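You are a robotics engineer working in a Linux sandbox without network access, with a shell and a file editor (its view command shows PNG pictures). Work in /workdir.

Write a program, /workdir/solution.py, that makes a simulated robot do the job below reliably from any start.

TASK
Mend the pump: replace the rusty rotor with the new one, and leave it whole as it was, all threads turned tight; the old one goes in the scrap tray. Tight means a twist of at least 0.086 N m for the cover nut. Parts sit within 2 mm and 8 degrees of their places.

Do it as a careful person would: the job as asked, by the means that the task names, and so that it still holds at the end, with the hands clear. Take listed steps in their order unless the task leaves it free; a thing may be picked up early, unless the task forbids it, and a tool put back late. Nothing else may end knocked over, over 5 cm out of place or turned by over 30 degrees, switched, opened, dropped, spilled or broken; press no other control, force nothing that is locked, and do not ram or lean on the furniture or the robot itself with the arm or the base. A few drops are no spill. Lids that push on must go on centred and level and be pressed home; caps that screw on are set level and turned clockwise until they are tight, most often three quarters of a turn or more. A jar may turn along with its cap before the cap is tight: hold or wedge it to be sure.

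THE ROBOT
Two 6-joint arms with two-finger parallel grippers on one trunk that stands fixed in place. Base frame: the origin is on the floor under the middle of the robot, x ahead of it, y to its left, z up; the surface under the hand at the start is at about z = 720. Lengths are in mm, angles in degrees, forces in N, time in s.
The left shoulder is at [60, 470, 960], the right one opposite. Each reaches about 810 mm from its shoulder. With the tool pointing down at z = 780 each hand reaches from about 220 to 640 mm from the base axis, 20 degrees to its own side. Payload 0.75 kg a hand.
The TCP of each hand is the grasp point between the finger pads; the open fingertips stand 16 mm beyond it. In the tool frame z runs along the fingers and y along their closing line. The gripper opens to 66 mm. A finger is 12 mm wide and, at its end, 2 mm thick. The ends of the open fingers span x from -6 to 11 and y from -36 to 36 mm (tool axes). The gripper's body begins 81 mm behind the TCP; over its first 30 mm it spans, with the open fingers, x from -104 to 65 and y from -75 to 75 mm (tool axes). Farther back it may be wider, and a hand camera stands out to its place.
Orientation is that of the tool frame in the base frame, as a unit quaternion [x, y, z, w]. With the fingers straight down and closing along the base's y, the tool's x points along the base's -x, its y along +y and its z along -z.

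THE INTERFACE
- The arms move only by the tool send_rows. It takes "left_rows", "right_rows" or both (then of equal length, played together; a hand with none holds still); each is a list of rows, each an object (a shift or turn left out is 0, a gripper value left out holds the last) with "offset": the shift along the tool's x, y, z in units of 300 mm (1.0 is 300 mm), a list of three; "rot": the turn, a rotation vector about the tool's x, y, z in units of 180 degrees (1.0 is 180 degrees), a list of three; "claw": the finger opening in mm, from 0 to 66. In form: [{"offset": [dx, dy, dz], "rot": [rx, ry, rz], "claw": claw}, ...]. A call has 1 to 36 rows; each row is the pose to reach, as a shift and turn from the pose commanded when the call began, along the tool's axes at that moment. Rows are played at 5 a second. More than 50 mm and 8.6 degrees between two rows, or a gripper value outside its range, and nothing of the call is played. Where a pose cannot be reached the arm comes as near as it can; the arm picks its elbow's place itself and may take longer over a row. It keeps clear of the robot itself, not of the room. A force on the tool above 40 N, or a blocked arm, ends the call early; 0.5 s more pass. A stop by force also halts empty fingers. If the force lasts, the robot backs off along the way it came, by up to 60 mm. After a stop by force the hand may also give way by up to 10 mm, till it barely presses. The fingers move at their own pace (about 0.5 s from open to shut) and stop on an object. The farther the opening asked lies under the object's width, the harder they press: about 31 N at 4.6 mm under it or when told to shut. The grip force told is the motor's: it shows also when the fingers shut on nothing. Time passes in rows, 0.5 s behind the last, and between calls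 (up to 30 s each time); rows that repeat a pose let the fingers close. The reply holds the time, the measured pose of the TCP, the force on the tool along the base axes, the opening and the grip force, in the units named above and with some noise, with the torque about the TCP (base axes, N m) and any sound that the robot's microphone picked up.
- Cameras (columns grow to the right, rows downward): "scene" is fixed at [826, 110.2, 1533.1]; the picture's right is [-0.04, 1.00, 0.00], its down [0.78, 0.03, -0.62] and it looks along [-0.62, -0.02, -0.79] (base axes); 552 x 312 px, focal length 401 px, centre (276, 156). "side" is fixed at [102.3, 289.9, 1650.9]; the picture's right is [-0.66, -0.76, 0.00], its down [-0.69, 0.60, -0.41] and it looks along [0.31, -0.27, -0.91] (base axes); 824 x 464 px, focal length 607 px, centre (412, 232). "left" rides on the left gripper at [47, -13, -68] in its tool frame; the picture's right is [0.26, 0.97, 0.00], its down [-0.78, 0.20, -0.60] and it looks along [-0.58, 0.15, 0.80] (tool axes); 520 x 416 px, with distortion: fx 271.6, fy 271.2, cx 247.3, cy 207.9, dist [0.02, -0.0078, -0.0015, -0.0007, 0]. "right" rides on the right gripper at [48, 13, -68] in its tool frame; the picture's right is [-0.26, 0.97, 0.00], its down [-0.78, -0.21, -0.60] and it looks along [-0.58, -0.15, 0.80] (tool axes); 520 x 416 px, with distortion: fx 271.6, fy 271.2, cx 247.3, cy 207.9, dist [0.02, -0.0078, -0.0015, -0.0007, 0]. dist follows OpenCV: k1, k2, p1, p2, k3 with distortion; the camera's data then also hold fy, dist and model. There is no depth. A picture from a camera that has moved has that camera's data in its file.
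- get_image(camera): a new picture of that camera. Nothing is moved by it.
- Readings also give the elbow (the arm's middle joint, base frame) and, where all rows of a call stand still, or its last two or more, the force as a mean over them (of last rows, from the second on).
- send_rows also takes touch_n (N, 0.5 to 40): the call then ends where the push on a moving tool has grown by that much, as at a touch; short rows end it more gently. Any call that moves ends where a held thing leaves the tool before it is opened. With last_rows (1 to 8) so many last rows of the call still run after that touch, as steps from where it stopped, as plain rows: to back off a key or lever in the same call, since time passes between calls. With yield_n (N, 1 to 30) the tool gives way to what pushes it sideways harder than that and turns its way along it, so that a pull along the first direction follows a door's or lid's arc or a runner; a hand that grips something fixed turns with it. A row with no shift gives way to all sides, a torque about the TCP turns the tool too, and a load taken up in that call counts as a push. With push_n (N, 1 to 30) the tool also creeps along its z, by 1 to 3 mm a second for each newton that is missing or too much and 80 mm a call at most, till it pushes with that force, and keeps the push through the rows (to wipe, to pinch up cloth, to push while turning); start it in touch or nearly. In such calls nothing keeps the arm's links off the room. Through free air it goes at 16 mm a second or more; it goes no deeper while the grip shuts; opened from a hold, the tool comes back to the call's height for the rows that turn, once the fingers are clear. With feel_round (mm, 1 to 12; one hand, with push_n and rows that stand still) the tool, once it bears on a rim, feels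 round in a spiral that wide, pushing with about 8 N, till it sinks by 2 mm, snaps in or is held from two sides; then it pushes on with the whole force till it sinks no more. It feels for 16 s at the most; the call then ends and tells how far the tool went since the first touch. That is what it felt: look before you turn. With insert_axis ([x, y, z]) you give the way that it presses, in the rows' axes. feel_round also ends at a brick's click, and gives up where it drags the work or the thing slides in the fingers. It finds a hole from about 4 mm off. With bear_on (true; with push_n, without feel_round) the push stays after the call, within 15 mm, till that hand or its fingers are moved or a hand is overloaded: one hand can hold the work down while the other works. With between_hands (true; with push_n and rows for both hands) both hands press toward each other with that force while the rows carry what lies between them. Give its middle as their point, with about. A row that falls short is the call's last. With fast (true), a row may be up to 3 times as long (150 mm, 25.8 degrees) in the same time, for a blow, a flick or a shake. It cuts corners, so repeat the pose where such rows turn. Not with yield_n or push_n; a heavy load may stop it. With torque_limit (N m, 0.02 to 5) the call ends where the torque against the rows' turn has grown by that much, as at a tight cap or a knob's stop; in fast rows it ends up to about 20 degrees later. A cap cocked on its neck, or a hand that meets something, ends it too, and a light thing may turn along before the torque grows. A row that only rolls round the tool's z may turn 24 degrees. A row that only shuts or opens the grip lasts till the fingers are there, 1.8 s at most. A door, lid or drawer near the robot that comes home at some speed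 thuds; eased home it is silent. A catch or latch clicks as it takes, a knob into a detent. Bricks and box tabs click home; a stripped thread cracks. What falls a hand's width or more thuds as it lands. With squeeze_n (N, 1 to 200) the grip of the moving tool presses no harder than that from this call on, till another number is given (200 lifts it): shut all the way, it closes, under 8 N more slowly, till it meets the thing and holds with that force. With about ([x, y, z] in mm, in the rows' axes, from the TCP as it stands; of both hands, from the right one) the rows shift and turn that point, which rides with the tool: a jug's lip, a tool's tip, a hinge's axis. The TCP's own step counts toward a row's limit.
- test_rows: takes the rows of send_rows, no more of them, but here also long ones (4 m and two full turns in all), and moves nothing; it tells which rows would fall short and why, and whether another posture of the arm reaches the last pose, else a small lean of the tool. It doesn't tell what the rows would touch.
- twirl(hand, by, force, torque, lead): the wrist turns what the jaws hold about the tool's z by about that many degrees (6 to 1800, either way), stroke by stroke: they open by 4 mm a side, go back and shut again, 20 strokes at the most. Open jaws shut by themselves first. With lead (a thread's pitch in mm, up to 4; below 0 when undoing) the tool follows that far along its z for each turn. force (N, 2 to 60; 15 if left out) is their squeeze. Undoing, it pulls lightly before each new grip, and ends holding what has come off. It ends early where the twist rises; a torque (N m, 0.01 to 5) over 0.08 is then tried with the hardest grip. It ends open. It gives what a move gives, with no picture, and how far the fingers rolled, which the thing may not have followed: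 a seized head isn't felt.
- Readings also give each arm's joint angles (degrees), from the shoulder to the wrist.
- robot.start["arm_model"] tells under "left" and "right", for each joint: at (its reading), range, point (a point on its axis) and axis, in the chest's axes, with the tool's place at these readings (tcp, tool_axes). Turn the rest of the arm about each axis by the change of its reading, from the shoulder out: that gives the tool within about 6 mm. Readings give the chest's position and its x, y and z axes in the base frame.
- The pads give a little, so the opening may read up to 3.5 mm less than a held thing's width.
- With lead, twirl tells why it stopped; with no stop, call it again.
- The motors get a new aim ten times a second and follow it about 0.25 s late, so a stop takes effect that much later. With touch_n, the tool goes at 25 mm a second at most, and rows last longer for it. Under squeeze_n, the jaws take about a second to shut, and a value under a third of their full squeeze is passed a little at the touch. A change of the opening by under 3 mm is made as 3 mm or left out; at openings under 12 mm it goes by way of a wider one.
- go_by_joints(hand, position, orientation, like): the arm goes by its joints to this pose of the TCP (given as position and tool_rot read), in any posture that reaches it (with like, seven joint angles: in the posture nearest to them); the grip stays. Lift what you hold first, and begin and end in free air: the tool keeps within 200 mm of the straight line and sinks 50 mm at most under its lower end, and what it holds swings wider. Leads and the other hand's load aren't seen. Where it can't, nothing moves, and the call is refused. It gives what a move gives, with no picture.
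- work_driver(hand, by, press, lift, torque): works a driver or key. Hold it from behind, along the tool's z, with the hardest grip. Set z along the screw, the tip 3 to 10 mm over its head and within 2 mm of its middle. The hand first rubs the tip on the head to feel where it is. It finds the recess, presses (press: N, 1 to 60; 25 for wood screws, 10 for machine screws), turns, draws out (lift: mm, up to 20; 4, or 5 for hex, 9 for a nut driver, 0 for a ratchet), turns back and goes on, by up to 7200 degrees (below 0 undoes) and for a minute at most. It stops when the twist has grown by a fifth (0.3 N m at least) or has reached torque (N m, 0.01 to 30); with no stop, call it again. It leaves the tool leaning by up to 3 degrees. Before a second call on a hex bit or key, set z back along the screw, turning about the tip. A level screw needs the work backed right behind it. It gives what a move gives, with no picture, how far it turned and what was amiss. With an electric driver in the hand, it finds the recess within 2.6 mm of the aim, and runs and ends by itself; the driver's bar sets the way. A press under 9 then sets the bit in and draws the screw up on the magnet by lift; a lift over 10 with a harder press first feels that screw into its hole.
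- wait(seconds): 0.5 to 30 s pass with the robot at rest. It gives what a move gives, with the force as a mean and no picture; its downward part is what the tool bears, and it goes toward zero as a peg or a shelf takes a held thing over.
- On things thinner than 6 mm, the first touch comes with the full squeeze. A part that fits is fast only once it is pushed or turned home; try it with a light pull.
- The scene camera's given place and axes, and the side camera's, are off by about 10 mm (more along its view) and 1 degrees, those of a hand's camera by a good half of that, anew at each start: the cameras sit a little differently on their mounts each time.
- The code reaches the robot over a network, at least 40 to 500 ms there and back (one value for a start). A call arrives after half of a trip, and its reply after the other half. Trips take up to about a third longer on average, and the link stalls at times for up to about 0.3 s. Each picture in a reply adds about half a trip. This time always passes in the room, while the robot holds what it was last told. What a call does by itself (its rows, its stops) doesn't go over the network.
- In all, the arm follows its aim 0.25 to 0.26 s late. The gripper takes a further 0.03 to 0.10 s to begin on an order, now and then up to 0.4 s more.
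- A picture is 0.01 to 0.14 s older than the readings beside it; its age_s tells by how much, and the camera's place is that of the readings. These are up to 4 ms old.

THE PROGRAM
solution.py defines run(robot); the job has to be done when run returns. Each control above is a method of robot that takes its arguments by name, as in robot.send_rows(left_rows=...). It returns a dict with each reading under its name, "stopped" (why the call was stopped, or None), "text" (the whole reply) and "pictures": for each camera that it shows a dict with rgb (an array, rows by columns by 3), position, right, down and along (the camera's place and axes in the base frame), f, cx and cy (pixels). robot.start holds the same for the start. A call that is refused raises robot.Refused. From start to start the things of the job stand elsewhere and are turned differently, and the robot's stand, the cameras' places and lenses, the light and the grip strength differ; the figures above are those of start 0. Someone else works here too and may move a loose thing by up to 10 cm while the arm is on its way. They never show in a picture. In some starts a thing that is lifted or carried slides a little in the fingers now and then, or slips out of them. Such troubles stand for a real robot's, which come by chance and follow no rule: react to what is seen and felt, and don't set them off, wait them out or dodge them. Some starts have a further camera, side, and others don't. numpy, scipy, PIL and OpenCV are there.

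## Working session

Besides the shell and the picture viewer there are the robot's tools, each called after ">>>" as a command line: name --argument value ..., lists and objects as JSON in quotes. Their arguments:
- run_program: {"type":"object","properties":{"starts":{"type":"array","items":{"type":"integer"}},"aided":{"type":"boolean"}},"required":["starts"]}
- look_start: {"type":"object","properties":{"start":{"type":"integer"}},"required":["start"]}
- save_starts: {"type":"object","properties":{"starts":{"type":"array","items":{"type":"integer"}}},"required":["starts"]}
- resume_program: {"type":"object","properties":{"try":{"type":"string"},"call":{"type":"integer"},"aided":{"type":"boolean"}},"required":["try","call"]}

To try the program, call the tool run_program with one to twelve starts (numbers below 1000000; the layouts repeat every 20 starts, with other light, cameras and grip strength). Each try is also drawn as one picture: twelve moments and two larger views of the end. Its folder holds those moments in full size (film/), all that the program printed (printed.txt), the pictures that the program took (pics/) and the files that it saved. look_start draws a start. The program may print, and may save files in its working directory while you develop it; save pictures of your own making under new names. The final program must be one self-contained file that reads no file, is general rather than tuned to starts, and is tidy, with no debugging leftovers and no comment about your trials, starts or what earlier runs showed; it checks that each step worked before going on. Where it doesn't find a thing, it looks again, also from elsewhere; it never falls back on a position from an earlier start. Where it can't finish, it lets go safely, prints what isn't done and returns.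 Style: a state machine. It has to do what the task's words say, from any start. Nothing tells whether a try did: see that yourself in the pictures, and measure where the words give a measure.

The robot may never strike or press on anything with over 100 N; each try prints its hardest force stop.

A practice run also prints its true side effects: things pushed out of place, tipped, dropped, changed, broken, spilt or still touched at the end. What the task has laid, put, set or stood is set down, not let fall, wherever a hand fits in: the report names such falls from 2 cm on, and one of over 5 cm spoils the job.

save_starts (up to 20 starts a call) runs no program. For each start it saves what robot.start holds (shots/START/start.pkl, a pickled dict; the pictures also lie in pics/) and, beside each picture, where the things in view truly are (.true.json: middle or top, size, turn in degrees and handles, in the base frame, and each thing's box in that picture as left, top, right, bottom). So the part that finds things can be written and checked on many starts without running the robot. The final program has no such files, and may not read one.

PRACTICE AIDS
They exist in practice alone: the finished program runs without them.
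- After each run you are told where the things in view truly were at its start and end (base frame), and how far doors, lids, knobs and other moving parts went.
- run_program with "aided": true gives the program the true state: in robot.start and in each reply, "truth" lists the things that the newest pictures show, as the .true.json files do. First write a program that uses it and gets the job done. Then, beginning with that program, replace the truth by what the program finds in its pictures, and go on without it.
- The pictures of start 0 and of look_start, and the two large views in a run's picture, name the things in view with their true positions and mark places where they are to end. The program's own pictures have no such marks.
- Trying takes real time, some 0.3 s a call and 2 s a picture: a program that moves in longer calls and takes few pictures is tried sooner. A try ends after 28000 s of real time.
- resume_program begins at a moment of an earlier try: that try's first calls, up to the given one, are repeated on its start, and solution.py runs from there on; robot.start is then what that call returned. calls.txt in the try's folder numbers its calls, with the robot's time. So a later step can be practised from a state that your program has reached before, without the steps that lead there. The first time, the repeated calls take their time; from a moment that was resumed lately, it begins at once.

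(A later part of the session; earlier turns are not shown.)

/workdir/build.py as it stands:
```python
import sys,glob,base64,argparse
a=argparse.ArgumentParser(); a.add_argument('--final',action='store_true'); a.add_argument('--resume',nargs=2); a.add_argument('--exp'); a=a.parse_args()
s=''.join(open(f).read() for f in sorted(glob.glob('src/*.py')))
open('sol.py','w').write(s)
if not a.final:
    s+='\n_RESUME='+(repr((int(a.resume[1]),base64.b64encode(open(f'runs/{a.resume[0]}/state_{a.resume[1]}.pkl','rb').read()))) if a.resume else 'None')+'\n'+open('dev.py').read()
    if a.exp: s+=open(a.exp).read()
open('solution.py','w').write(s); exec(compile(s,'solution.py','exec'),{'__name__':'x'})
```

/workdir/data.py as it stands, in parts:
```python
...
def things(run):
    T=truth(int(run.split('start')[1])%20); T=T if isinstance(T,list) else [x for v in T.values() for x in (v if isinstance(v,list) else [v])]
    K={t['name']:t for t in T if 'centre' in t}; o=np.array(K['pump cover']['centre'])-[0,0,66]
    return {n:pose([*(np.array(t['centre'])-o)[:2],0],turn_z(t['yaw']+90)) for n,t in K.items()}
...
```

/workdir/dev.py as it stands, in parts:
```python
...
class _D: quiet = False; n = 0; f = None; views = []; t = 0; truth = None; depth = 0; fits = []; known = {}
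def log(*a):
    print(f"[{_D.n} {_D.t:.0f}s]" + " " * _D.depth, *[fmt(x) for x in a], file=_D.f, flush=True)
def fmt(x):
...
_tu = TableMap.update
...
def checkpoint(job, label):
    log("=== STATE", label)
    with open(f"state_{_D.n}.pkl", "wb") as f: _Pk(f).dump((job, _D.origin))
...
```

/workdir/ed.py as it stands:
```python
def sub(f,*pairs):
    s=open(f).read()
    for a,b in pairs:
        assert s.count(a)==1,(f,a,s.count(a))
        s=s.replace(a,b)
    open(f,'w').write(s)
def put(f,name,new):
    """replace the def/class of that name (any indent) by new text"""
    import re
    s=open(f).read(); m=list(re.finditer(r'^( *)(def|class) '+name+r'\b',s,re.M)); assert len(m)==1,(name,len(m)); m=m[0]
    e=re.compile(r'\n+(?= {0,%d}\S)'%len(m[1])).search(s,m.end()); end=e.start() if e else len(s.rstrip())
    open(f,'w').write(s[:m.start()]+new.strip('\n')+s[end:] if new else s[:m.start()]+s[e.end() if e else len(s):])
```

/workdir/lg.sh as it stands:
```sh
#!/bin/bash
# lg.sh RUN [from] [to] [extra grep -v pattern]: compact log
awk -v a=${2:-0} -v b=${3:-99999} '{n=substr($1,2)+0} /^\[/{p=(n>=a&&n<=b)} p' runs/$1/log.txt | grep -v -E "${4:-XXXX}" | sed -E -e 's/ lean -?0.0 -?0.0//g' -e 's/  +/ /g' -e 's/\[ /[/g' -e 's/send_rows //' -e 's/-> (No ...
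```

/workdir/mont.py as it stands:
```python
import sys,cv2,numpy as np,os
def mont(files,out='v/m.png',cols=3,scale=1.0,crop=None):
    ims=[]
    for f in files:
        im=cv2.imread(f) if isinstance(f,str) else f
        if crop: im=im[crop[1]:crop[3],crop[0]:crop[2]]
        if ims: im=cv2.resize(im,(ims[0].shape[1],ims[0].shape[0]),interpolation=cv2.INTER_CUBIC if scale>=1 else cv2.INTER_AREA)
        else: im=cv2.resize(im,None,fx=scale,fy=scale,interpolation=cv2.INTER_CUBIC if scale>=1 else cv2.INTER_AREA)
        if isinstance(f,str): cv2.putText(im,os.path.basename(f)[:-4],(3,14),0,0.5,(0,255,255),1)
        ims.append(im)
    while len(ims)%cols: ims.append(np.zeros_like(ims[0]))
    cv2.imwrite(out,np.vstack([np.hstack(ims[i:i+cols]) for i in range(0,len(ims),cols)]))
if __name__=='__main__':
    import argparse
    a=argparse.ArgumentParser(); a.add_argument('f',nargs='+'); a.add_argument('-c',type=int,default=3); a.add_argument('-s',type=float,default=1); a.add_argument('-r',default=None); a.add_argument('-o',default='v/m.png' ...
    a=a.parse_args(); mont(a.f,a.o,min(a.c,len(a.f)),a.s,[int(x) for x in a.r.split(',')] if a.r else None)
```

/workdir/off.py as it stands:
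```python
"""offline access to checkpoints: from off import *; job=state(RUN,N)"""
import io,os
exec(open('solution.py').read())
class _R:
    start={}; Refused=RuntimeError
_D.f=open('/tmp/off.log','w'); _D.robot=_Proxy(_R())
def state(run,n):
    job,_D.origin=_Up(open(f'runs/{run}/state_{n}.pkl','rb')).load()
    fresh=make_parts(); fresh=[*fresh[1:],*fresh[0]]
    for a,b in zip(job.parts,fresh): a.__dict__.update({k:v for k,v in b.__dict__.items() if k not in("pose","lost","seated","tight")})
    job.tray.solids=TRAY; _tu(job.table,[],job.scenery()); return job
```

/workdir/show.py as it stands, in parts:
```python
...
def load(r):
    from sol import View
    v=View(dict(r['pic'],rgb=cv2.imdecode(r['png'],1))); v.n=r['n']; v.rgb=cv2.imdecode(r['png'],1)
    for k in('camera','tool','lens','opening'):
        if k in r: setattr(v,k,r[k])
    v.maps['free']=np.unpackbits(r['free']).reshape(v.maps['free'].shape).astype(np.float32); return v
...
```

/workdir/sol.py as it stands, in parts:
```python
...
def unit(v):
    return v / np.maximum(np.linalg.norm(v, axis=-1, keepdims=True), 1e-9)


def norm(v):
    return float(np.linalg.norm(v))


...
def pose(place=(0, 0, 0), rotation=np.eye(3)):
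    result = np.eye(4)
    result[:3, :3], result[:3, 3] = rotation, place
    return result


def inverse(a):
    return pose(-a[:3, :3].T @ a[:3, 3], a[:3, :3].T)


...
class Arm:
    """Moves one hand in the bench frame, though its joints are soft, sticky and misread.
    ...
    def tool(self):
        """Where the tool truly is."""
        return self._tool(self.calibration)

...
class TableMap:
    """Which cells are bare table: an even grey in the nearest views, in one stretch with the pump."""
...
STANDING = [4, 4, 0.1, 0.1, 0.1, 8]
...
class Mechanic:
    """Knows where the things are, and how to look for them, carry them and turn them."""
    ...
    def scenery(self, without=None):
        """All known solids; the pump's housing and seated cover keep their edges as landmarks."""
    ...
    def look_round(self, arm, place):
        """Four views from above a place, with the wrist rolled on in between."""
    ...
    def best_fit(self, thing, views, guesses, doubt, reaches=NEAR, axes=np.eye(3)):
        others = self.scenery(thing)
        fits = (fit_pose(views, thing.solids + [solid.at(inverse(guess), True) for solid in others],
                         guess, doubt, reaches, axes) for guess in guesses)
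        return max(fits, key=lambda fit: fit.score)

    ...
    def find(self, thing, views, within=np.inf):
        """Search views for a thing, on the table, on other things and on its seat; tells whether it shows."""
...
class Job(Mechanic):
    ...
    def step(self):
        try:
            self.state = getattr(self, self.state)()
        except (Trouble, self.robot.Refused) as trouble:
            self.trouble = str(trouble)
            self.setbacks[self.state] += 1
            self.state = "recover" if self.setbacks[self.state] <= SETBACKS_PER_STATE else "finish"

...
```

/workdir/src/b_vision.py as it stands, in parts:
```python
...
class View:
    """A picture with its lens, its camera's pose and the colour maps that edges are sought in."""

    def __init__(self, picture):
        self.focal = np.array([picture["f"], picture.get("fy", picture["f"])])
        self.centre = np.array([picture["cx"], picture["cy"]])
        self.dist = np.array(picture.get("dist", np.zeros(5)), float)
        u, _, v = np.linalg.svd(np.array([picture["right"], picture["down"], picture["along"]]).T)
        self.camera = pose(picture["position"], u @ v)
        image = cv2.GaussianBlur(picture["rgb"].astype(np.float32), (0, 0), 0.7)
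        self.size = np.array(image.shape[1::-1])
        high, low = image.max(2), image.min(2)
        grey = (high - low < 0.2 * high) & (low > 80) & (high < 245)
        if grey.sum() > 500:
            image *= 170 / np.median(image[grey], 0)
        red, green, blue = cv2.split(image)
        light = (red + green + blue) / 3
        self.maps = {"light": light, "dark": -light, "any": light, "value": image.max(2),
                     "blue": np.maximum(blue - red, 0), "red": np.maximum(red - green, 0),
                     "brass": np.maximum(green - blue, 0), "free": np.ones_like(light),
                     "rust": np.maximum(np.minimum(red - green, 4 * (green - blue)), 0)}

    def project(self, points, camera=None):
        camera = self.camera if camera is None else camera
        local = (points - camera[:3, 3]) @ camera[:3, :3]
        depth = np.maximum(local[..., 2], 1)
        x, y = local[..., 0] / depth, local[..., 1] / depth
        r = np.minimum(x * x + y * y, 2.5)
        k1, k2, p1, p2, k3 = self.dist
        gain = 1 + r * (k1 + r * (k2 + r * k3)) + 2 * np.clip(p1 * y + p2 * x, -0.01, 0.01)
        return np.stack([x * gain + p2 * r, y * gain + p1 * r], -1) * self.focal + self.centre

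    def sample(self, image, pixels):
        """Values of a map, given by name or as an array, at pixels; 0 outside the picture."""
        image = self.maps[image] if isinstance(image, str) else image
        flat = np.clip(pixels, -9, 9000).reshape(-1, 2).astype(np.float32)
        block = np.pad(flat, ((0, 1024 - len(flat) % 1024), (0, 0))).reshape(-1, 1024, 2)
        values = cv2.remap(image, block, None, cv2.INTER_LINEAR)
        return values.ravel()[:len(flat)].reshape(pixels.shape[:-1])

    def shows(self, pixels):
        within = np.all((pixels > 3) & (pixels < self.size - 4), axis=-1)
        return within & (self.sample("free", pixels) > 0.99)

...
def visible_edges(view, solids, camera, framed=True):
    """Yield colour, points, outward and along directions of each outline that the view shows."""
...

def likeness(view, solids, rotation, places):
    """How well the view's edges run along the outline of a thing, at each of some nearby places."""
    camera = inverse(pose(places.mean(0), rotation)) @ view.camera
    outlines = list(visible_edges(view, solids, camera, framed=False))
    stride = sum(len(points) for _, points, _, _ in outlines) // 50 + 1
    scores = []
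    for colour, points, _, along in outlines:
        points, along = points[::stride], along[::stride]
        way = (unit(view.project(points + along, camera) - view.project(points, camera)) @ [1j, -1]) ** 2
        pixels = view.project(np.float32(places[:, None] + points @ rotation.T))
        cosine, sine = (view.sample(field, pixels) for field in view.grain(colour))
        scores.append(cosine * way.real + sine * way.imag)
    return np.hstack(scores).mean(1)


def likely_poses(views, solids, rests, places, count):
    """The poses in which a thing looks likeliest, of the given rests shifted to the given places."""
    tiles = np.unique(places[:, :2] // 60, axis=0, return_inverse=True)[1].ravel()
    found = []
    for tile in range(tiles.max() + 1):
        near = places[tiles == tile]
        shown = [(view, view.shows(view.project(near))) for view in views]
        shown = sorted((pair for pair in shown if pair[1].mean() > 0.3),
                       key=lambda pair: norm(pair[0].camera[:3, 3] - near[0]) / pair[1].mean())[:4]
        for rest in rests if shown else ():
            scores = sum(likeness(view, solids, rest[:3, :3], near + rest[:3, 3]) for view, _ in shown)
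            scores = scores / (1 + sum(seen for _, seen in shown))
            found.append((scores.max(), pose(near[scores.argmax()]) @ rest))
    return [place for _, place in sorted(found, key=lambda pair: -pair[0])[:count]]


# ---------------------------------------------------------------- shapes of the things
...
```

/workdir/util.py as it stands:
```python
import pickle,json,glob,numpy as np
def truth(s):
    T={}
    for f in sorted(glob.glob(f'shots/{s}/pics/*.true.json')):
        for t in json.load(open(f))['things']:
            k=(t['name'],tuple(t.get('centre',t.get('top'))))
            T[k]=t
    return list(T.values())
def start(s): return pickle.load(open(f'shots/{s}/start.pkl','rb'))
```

View /workdir/v/m.png

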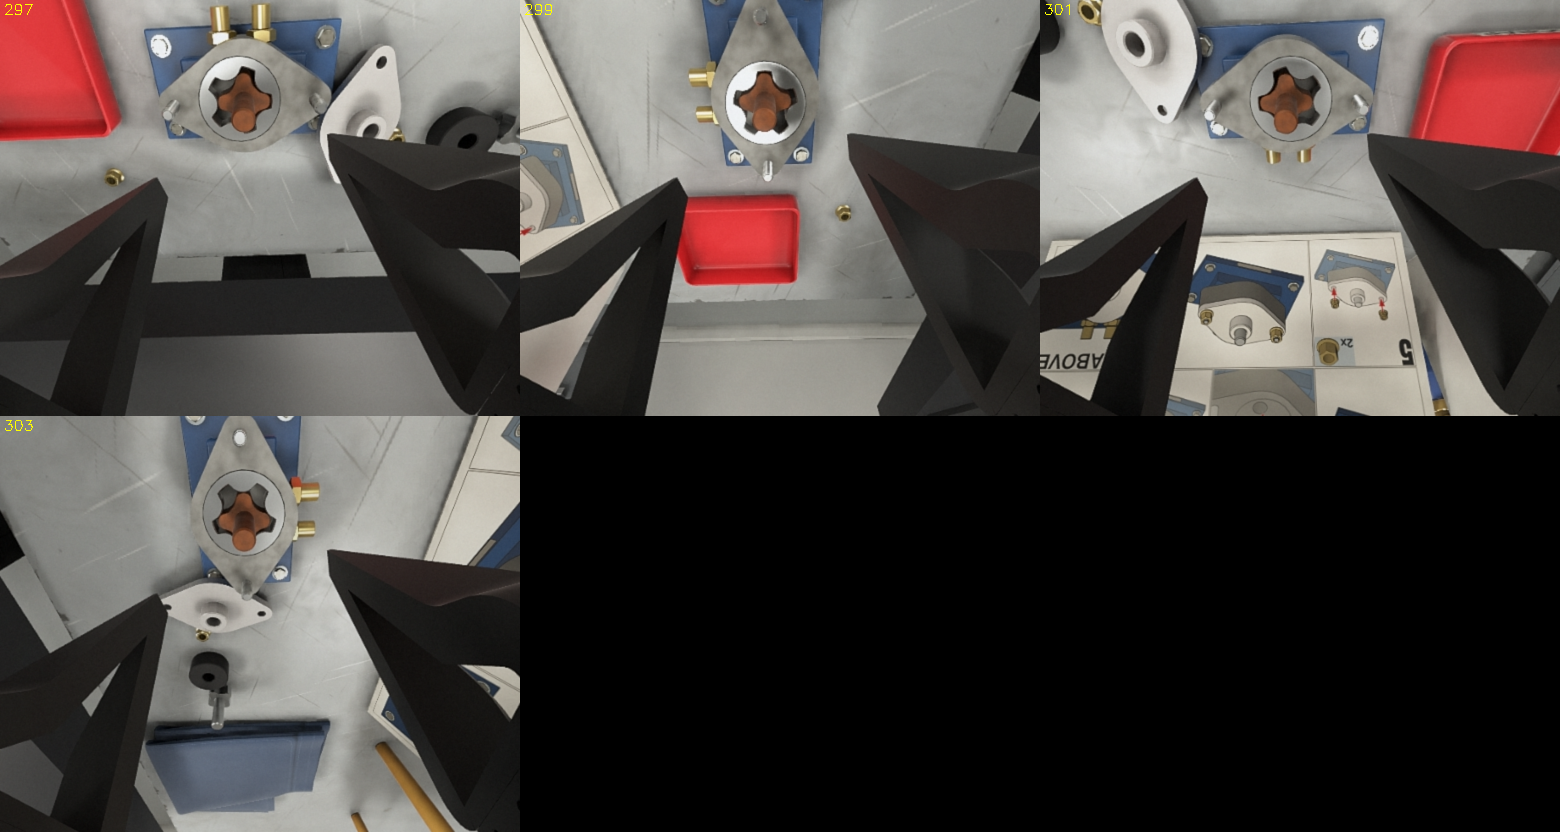

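```bash
cd /workdir && cat show.py data.py; ./lg.sh 023_start42 346 354 "correct| \. | fit " | grep -E "nut" | awk '$6>0.45' | cut -c1-120 | head -20; for r in 36 40; do ./lg.sh 023_start$r 45 45 | grep "new rotor" | sort -k6 -r | head -3 | cut -c1-130; done
```

```text
"""show.py RUN n1 n2 ... [-s scale] [-c cols] [-r crop] [-n nofits] : views by call number, with fit overlays"""
import pickle,cv2,numpy as np,sys
from mont import mont
def recs(run): return {r['n']:r for r in pickle.load(open(f'runs/{run}/views.pkl','rb'))}
def load(r):
    from sol import View
    v=View(dict(r['pic'],rgb=cv2.imdecode(r['png'],1))); v.n=r['n']; v.rgb=cv2.imdecode(r['png'],1)
    for k in('camera','tool','lens','opening'):
        if k in r: setattr(v,k,r[k])
    v.maps['free']=np.unpackbits(r['free']).reshape(v.maps['free'].shape).astype(np.float32); return v
def dots(im,uv,k,col,off=(0,0)):
    for u in np.clip(uv,-2000,2000): cv2.circle(im,tuple(np.round(((u-off+.5)*k-.5)*16).astype(int)),14,col,-1,cv2.LINE_AA,4)
def img(r,k=1,crop=None,fits=True):
    im=cv2.imdecode(r['png'],1)[:,:,::-1]; crop=crop or [0,0,im.shape[1],im.shape[0]]
    im=cv2.resize(im[crop[1]:crop[3],crop[0]:crop[2]],None,fx=k,fy=k,interpolation=cv2.INTER_CUBIC if k>=1 else cv2.INTER_AREA)
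    if fits:
        for uv,px,sc in r.get('fits',[]):
            g=np.linalg.norm(uv-px,axis=1)<1.2; dots(im,uv[g],k,(0,255,0),crop[:2]); dots(im,uv[~g],k,(0,0,255),crop[:2])
    cv2.putText(im,str(r['n']),(3,14),0,0.5,(0,255,255),1); return im
if __name__=='__main__':
    import argparse
    a=argparse.ArgumentParser(); a.add_argument('run'); a.add_argument('ns',nargs='*'); a.add_argument('-c',type=int,default=3); a.add_argument('-s',type=float,default=1); a.add_argument('-r'); a.add_argument('-n',action='store_true'); a=a.parse_args()
    R=recs(a.run); ns=[]
    for n in a.ns: ns+=[m for m in R if int(n.split(':')[0])<=m<=int(n.split(':')[-1])]
    if not ns: print(list(R))
    else: mont([img(R[n],a.s,[int(x) for x in a.r.split(',')] if a.r else None,not a.n) for n in ns],cols=min(a.c,len(ns)))
import re,numpy as np
from show import recs,load
from util import truth
from sol import *
np.set_printoptions(precision=2,suppress=True,linewidth=200)
def things(run):
    T=truth(int(run.split('start')[1])%20); T=T if isinstance(T,list) else [x for v in T.values() for x in (v if isinstance(v,list) else [v])]
    K={t['name']:t for t in T if 'centre' in t}; o=np.array(K['pump cover']['centre'])-[0,0,66]
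    return {n:pose([*(np.array(t['centre'])-o)[:2],0],turn_z(t['yaw']+90)) for n,t in K.items()}
def survey(run):
    R=recs(run); V=[load(R[n]) for n in R if 0<n<=46 and 'tool' in R[n]]
    return V
RUNS=['014_start0','014_start4','014_start12','014_start19']+[f'017_start{s}' for s in(21,22,23,25,26,27,28,30,31,32,33)]
[346 593s] posefit [view303] 219 0.48 <-53.4 -136.5 -0.0 yaw 9> nut [0.61 1.47 -0.01 -0. -0. 9.35]
[346 593s] posefit [view303] 228 0.52 <-53.8 -138.1 -1.7 yaw 13 lean 1.4 3.5> nut [-0.4 -1.53 -1.67 -3.44 1.52 3.95]
[346 593s] posefit [view303] 226 0.51 <-53.4 -136.5 -0.0 yaw 30> nut [0.61 1.54 -0.02 -0. 0. 0.06]
[346 593s] posefit [view303] 239 0.53 <-53.6 -137.9 -1.6 yaw 30 lean 0.4 2.7> nut [-0.19 -1.48 -1.61 -2.75 0.38 0.06]
[346 593s] posefit [view303] 73 0.60 <184.6 144.5 8.6 yaw -143 lean -16.8 69.2 v> nut [2.3 0.76 0. -0. -0. 10.23]
[346 593s] find nut [view297 view299 view301 view303] -> True
[354 628s] find nut [view348 view350 view352 view354] 25 -> False
[45 92s] find new rotor [view13 view15 view17 view19 view21 view23] -> False
[45 92s] posefit [view45] 433 0.40 <184.1 -150.4 0.7 yaw 44 lean 1.8 3.2> new rotor [-1.37 -0.93 0.72 -3.17 1.78 -1.15]
[45 92s] posefit [view45] 401 0.37 <185.5 -149.5 0.0 yaw 46> new rotor [-0.55 0.54 0. -0.01 0.01 0.58]
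[45 79s] find new rotor [view13 view15 view17 view19 view21 view23] -> False
[45 79s] posefit [view45] 178 0.18 <-9.1 -48.5 80.6 yaw -107 lean -61.6 26.2 v> new rotor [0.64 0.82 0.22 2.25 -1.86 -2.47]
[45 79s] posefit [view45] 155 0.18 <-5.3 -58.1 80.8 yaw -16 lean -23.4 -65.7 v> new rotor [-1.73 -0.81 -1.14 1.57 -9.54 -1.09]
```

```bash
cd /workdir
for r in 36 40; do ./lg.sh 023_start$r 45 53 | grep "posefit.*new rotor" | awk 'NR%2==1' | cut -c1-75 | awk 'NR<9 || /^.53/' | head -12; done; python mont.py runs/023_start36/map_0045.png runs/023_start40/map_0045.png runs/023_start42/map_0266.png runs/023_start42/map_0417.png -c 4 -s 1.4
```

```text
[45 92s] posefit [view45] 112 0.12 <5.0 40.3 62.0 yaw 71> new rotor [-0.99 
[45 92s] posefit [view45] 102 0.11 <-9.0 -48.2 63.5 yaw -3> new rotor [0.04
[45 92s] posefit [view45] 140 0.14 <-8.8 -51.7 63.5 yaw 11> new rotor [0.2 
[45 92s] posefit [view45] 175 0.16 <6.0 57.4 62.0 yaw 4> new rotor [-0.02 0
[45 92s] posefit [view45] 69 0.08 <-3.2 -39.3 63.5 yaw 65> new rotor [-0.21
[45 92s] posefit [view45] 105 0.11 <-9.7 -50.6 63.5 yaw 30> new rotor [-0.7
[45 92s] posefit [view45] 401 0.37 <185.5 -149.5 0.0 yaw 46> new rotor [-0.
[45 92s] posefit [view45] 110 0.12 <-8.4 -47.8 63.5 yaw 80> new rotor [0.6 
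[53 134s] posefit [view53] 150 0.81 <115.1 -192.0 -0.0 yaw 15> new rotor [1
[53 134s] posefit [view53] 153 0.82 <115.1 -192.0 -0.0 yaw 14> new rotor [1
[53 134s] posefit [view53] 45 0.09 <0.5 -45.2 74.0 yaw 74> new rotor [0.54 
[53 134s] posefit [view53] 103 0.37 <181.2 -119.4 -0.0 yaw 17> new rotor [-
[45 79s] posefit [view45] 94 0.10 <-6.5 -42.0 63.5 yaw 77> new rotor [-0.52
[45 79s] posefit [view45] 179 0.16 <-0.5 -56.8 63.5 yaw 48> new rotor [-0.4
[45 79s] posefit [view45] 142 0.13 <-9.1 -49.8 63.5 yaw 46> new rotor [-0.1
[45 79s] posefit [view45] 139 0.13 <-6.3 -54.0 63.5 yaw 19> new rotor [-0.2
[45 79s] posefit [view45] 159 0.15 <-0.4 -56.6 63.5 yaw 29> new rotor [-0.3
[45 79s] posefit [view45] 106 0.11 <-3.3 -50.9 74.0 yaw 1> new rotor [-0.28
[45 79s] posefit [view45] 144 0.16 <-6.0 44.0 63.5 yaw 10> new rotor [0.03 
[45 79s] posefit [view45] 163 0.17 <-10.7 47.0 63.5 yaw 45> new rotor [-1.7
[53 118s] posefit [view53] 89 0.17 <18.5 -0.8 62.0 yaw 48> new rotor [0.5 -
[53 118s] posefit [view53] 100 0.43 <87.4 -82.8 -0.0 yaw 49> new rotor [3.3
[53 118s] posefit [view53] 35 0.40 <117.8 -107.0 0.0 yaw 18> new rotor [-2.
[53 118s] posefit [view53] 26 0.28 <175.2 -259.5 -0.0 yaw 18> new rotor [-1
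```

View /workdir/v/m.png

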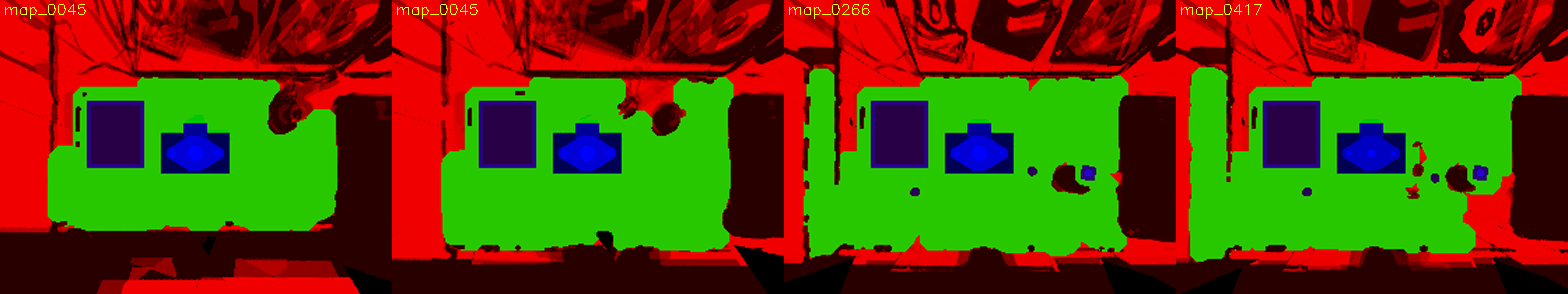

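```bash
cd /workdir && cat ed.py | head -30; for r in 020_start33 021_start38; do grep -n -E "left the tool" runs/$r/log.txt | cut -c1-120; for l in $(grep -n "left the tool" runs/$r/log.txt | cut -d: -f1); do sed -n "$((l-1))p;$((l+1))p" runs/$r/log.txt | sed -E 's/  +/ /g' | cut -c1-170; done; grep -E "TRUTH" runs/$r/log.txt | grep -E "t[1-9][0-9]|t[5-9]" | sed -E 's/  +/ /g' | cut -c1-160 | head -5; done
```

```text
def sub(f,*pairs):
    s=open(f).read()
    for a,b in pairs:
        assert s.count(a)==1,(f,a,s.count(a))
        s=s.replace(a,b)
    open(f,'w').write(s)
def put(f,name,new):
    """replace the def/class of that name (any indent) by new text"""
    import re
    s=open(f).read(); m=list(re.finditer(r'^( *)(def|class) '+name+r'\b',s,re.M)); assert len(m)==1,(name,len(m)); m=m[0]
    e=re.compile(r'\n+(?= {0,%d}\S)'%len(m[1])).search(s,m.end()); end=e.start() if e else len(s.rstrip())
    open(f,'w').write(s[:m.start()]+new.strip('\n')+s[end:] if new else s[:m.start()]+s[e.end() if e else len(s):])
726:[285 466s]        SAYS stopped in row 3 (right hand): the held thing left the tool; the commanded pose is now the me
[285 466s] . send_rows right [367.8, 22.5, 835.5] F [-0.2, 1.0, 1.1] T [0.04, -0.02, 0.0] w 0.00 14.00
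[285 466s] correct right <-0.1 -3.4 113.0 yaw -90 lean 0.1 0.3 v> TROUBLE the right hand was stopped
1285:[472 746s]        SAYS stopped in row 11 (right hand): the held thing left the tool; the commanded pose is now the 
[472 746s] . send_rows right [354.9, 4.9, 830.6] F [0.6, 1.4, -0.4] T [-0.01, -0.03, 0.0] w 0.00 24.00
[472 746s] move right <0.3 48.5 112.5 yaw -141 lean -0.0 0.3 v> 12 None TROUBLE the nut slipped out of the fingers
```

```bash
cd /workdir && python - <<'E'
from ed import *
f='src/b_vision.py'
sub(f,('''    """A picture with its lens, its camera's pose and the colour maps that edges are sought in."""''','''    """An undistorted picture with its camera's pose and the colour maps that edges are sought in."""'''),
('''        self.focal = np.array([picture["f"], picture.get("fy", picture["f"])])
        self.centre = np.array([picture["cx"], picture["cy"]])
        self.dist = np.array(picture.get("dist", np.zeros(5)), float)
''','''        self.optics = np.array([[picture["f"], 0, picture["cx"]],
                                [0, picture.get("fy", picture["f"]), picture["cy"]], [0, 0, 1.0]])
'''),
('''        image = cv2.GaussianBlur(picture["rgb"].astype(np.float32), (0, 0), 0.7)
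        self.size = np.array(image.shape[1::-1])
''','''        self.size = np.array(picture["rgb"].shape[1::-1])
        sources = cv2.initUndistortRectifyMap(self.optics, np.array(picture.get("dist", np.zeros(5)), float),
                                              None, self.optics, self.size.tolist(), cv2.CV_32FC1)
        image = cv2.GaussianBlur(picture["rgb"].astype(np.float32), (0, 0), 0.7)
        image = cv2.remap(image, *sources, cv2.INTER_LANCZOS4, borderMode=cv2.BORDER_REPLICATE)
'''))
put(f,'project','''
    def project(self, points, camera=None):
        camera = self.camera if camera is None else camera
        rays = (points - camera[:3, 3]) @ (camera[:3, :3] @ self.optics.T)
        return rays[..., :2] / np.maximum(rays[..., 2:], 1)
''')
put(f,'sample','''
    def sample(self, image, pixels):
        """Values of a map, given by name or as an array, at pixels; 0 outside the picture."""
        image = self.maps[image] if isinstance(image, str) else image
        flat = np.clip(pixels, -9, 9000).reshape(-1, 2)
        block = np.zeros((len(flat) // 256 + 1, 256, 2), np.float32)
        block.reshape(-1, 2)[:len(flat)] = flat
        values = cv2.remap(image, block, None, cv2.INTER_LINEAR).reshape(-1, *image.shape[2:])
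        return values[:len(flat)].reshape(pixels.shape[:-1] + image.shape[2:])
''')
put(f,'grain','''
    def grain(self, colour, blur):
        """A map of the way that edges run near each pixel, as cosine and sine of twice its angle, and of "free"."""
        if (colour, blur) not in self.maps:
            x, y = (cv2.Sobel(self.maps[colour], cv2.CV_32F, k, 1 - k) / 8 for k in (1, 0))
            field = (x + 1j * y) ** 2 / (x * x + y * y + 16) * self.maps["free"]
            layers = np.dstack([field.real, field.imag, self.maps["free"]]).astype(np.float32)
            self.maps[colour, blur] = cv2.GaussianBlur(layers, (0, 0), blur)
        return self.maps[colour, blur]
''')
put(f,'likeness','''
def likeness(views, solids, place, shifts, turns=np.eye(3), blur=1.2):
    """How well the views' edges run along a thing's outline, when it is shifted and turned a little from a pose."""
    agreeing, shown = 0, 1
    for view in views:
        camera = inverse(place) @ view.camera
        outlines = list(visible_edges(view, solids, camera, framed=False))
        total = sum(len(points) for _, points, _, _ in outlines)
        stride = total // 50 + 1
        for colour, points, _, along in outlines:
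            points, along = (v[::stride] @ (turns @ place[:3, :3]).swapaxes(-1, -2) for v in (points, along))
            points = points + place[:3, 3]
            way = (unit(view.project(points + along) - view.project(points)) @ [1j, -1]) ** 2
            grain = view.sample(view.grain(colour, blur), view.project(shifts[:, None] + points))
            agreeing = agreeing + (grain[..., 0] * way.real + grain[..., 1] * way.imag).sum(1) * stride / total
            shown = shown + grain[..., 2].sum(1) * stride / total
    return agreeing / shown
''')
put(f,'likely_poses','''
def likely_poses(views, solids, rests, places, count):
    """The poses in which a thing looks likeliest, of the given rests shifted to the given places."""
    tiles = np.unique(places[:, :2] // 60, axis=0, return_inverse=True)[1].ravel()
    found = []
    for tile in range(tiles.max() + 1):
        near = places[tiles == tile]
        middle = near.mean(0)
        shares = [(view.shows(view.project(near)).mean(), view) for view in views]
        shares = sorted(shares, key=lambda pair: -pair[0] / norm(pair[1].camera[:3, 3] - middle))
        best_views = [view for share, view in shares[:4] if share > 0.3]
        for rest in rests if best_views else ():
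            scores = likeness(best_views, solids, pose(middle) @ rest, near - middle)
            found.append((scores.max(), pose(near[scores.argmax()]) @ rest))
    return [place for _, place in sorted(found, key=lambda pair: -pair[0])[:count]]
''')
E
grep -n "focal\|\.centre\|\.dist" src/*.py dev.py | grep -v "picture\[" | head; python build.py; cat > t36.py <<'E'
exec(open('off.py').read())
import pickle,time,sys
def views(run,a,b):
    out=[]
    for r in pickle.load(open(f'runs/{run}/views.pkl','rb')):
        if a<=r['n']<=b and 'tool' in r:
            v=View(dict(r['pic'],rgb=cv2.imdecode(r['png'],1))); v.camera,v.tool,v.lens=r['camera'],r['tool'],r['lens']
            v.maps['free']=np.unpackbits(r['free']).reshape(v.maps['free'].shape).astype(np.float32); out.append(v)
    return out
if __name__=='__main__':
  for s in (21,24,28,36,40,42,43,45,46,50,51,59):
    run=f'023_start{s}'; job=state(run,45); V=views(run,1,45); was=job.new.pose.copy(); job.new.lost=job.tray.lost=True; job.table=TableMap(); _tu(job.table,V,job.scenery())
    t=time.time(); a=job.find(job.tray,V); job.tray.lost=not a; b=job.find(job.new,V); print(s,a,b,fmt(job.new.pose),fmt(was),round(job.best_fit(job.new,V,[job.new.pose],STANDING).score,2),round(time.time()-t,1))
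E
python t36.py
```

```text
src/d_plan.py:97:    return cv2.distanceTransform(mask.astype(np.uint8), cv2.DIST_L2, 5) * CELL
21 True True <62.5 -231.4 -0.1 yaw 21 lean 0.0 0.0> <62.8 -231.5 -0.1 yaw 22 lean 0.0 0.0> 0.59 15.8
24 True True <92.7 -154.5 -0.2 yaw 76 lean -0.0 0.0> <92.9 -154.7 -0.1 yaw 75 lean -0.0 0.0> 0.55 42.7
28 True True <84.1 -116.2 -0.1 yaw -5 lean -0.0 0.0> <84.2 -116.3 -0.1 yaw -5 lean -0.0 0.0> 0.72 15.9
36 True True <115.8 -192.9 -0.1 yaw 18 lean 0.0 0.0> <0.0 0.0 30.0 yaw 0 lean 0.0 0.0> 0.57 35.5
40 True True <97.2 -88.3 -0.2 yaw -10 lean -0.0 0.0> <0.0 0.0 30.0 yaw 0 lean 0.0 0.0> 0.73 15.6
42 True True <-42.3 -233.2 -0.0 yaw 37 lean 0.0 0.0> <-42.4 -233.4 -0.0 yaw 37 lean 0.0 0.0> 0.52 39.8
43 True True <4.7 -230.4 -0.1 yaw 33 lean 0.0 0.0> <4.6 -230.4 -0.1 yaw 34 lean -0.0 0.0> 0.6 37.1
45 True True <127.8 -216.8 -0.1 yaw 12 lean 0.0 0.0> <127.8 -216.7 -0.1 yaw 12 lean 0.0 0.0> 0.55 14.0
46 True True <-59.1 -148.6 -0.1 yaw -2 lean -0.0 0.0> <-59.0 -148.5 -0.1 yaw 88 lean 0.0 0.0> 0.64 35.9
50 True True <104.7 -110.9 -0.1 yaw 31 lean 0.0 -0.0> <105.0 -110.9 -0.1 yaw 31 lean 0.0 -0.0> 0.61 34.3
51 True True <51.7 -202.2 -0.1 yaw 14 lean -0.0 0.0> <51.8 -202.2 -0.1 yaw 15 lean -0.0 0.0> 0.63 36.4
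59 True True <-3.1 -231.5 -0.1 yaw 21 lean -0.0 0.0> <-3.3 -231.4 -0.1 yaw 32 lean 0.0 0.0> 0.62 35.5
```

```bash
cd /workdir && cat > inject.py <<'E'

# ---- dev only: open the fingers in mid-carry to imitate a slip
class _I: rng = None; left = {}; gone = 0; limit = None; held = None; chance = 1.0; names = None; drops = []
_play_real = Arm._play
def _play_inject(s, changes, opening=None, **o):
    if _I.rng is None: _I.rng = np.random.default_rng(int(abs(s.robot.start["pictures"]["scene"]["rgb"].astype(int).sum())))
    if s.held is not _I.held and s.held is not None:
        _I.held, _I.gone = s.held, 0
        if id(s.held) not in _I.left: _I.left[id(s.held)] = _I.rng.uniform(28, 170) if _I.rng.random() < _I.chance.get(s.held.name, 0) else None
    if s.held and _I.left.get(id(s.held)):
        pts = np.r_[[np.zeros(3)], np.array(changes)[:, :3]]; run = np.cumsum(np.linalg.norm(np.diff(pts, axis=0), axis=1))
        if s.held.seated and s.held.name == "nut": _I.gone = 0
        elif len(changes) > 5 and _I.gone + run[-1] > _I.left[id(s.held)]:
            k = int(np.searchsorted(_I.gone + run, _I.left[id(s.held)])) + 1; part = s.held
            _I.left[id(part)] = None
            _play_real(s, changes[:k]); log("INJECT", part.name, s.tool @ s.grip)
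            _play_real(s, np.zeros((4, 6)), part.width + 9)
            return _play_real(s, np.zeros((3, 6)), part.width - 12)
    before = s.tool; r = _play_real(s, changes, opening, **o); _I.gone += norm(s.tool[:3, 3] - before[:3, 3]); return r
Arm._play = _play_inject
E
cat inject.py > exp5.py; cat >> exp5.py <<'E'
_I.chance = {"nut": 1, "cover": 1, "rusty rotor": 1, "new rotor": 1}
def _seek(s, thing, views):
    if getattr(thing, "given_up", False): return []
    def look_at(place, height):
        arm = min(s.arms, key=lambda arm: 1000 * (not arm.held) + 60 * (arm not in s.working) + arm.sign * place[1])
        return s.look_round(arm, np.r_[place - 50 * unit(place), height])
    name = {"nut": "cover nut", "cover": "pump cover", "new rotor": "rotor"}.get(thing.name, thing.name)
    truths = list(_D.seen)
    others = [n.middle() for n in s.nuts if n is not thing and thing in s.nuts]
    ts = [t for t in truths if t["name"] == name and all(norm(np.array(t["centre"]) - _D.origin - o) > 9 for o in others)]
    place = (np.array(ts[-1]["centre"]) - _D.origin) if ts else thing.middle()
    close = look_at(place[:2], 165)
    last = thing.pose.copy(); t0 = _time.process_time()
    if ts: thing.pose = pose(place - thing.middle()) @ thing.pose
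    found = s.find(thing, close, 40)
    _I.drops.append(dict(name=thing.name, k=s.things.index(thing), first=[v.n for v in views[:4]], close=[v.n for v in close], truth=ts[-1] if ts else None, origin=_D.origin, last=last, found=found, pose=thing.pose.copy()))
    _pk.dump(_I.drops, open("drops.pkl", "wb")); checkpoint(s, "drop")
    thing.lost = thing.given_up = not found
    if not found and thing is not s.nuts[0] and thing is not s.nuts[1] and place[2] > 45: raise SystemError("on the pump")
    return close
Mechanic.seek = _seek
_D.seen = []
_look = Arm.look
def _look2(s):
    v = _look(s); _D.seen = (_D.seen + [t for t in _D.truth or [] if "centre" in t])[-50:]; return v
Arm.look = _look2
def experiment(job, robot):
    global SETBACKS_PER_STATE
    SETBACKS_PER_STATE = 3
    try:
        while job.state and job.state != "put_cover_on": job.step()
    except SystemError: pass
E
python build.py --exp exp5.py
```

```text
(no output)
```

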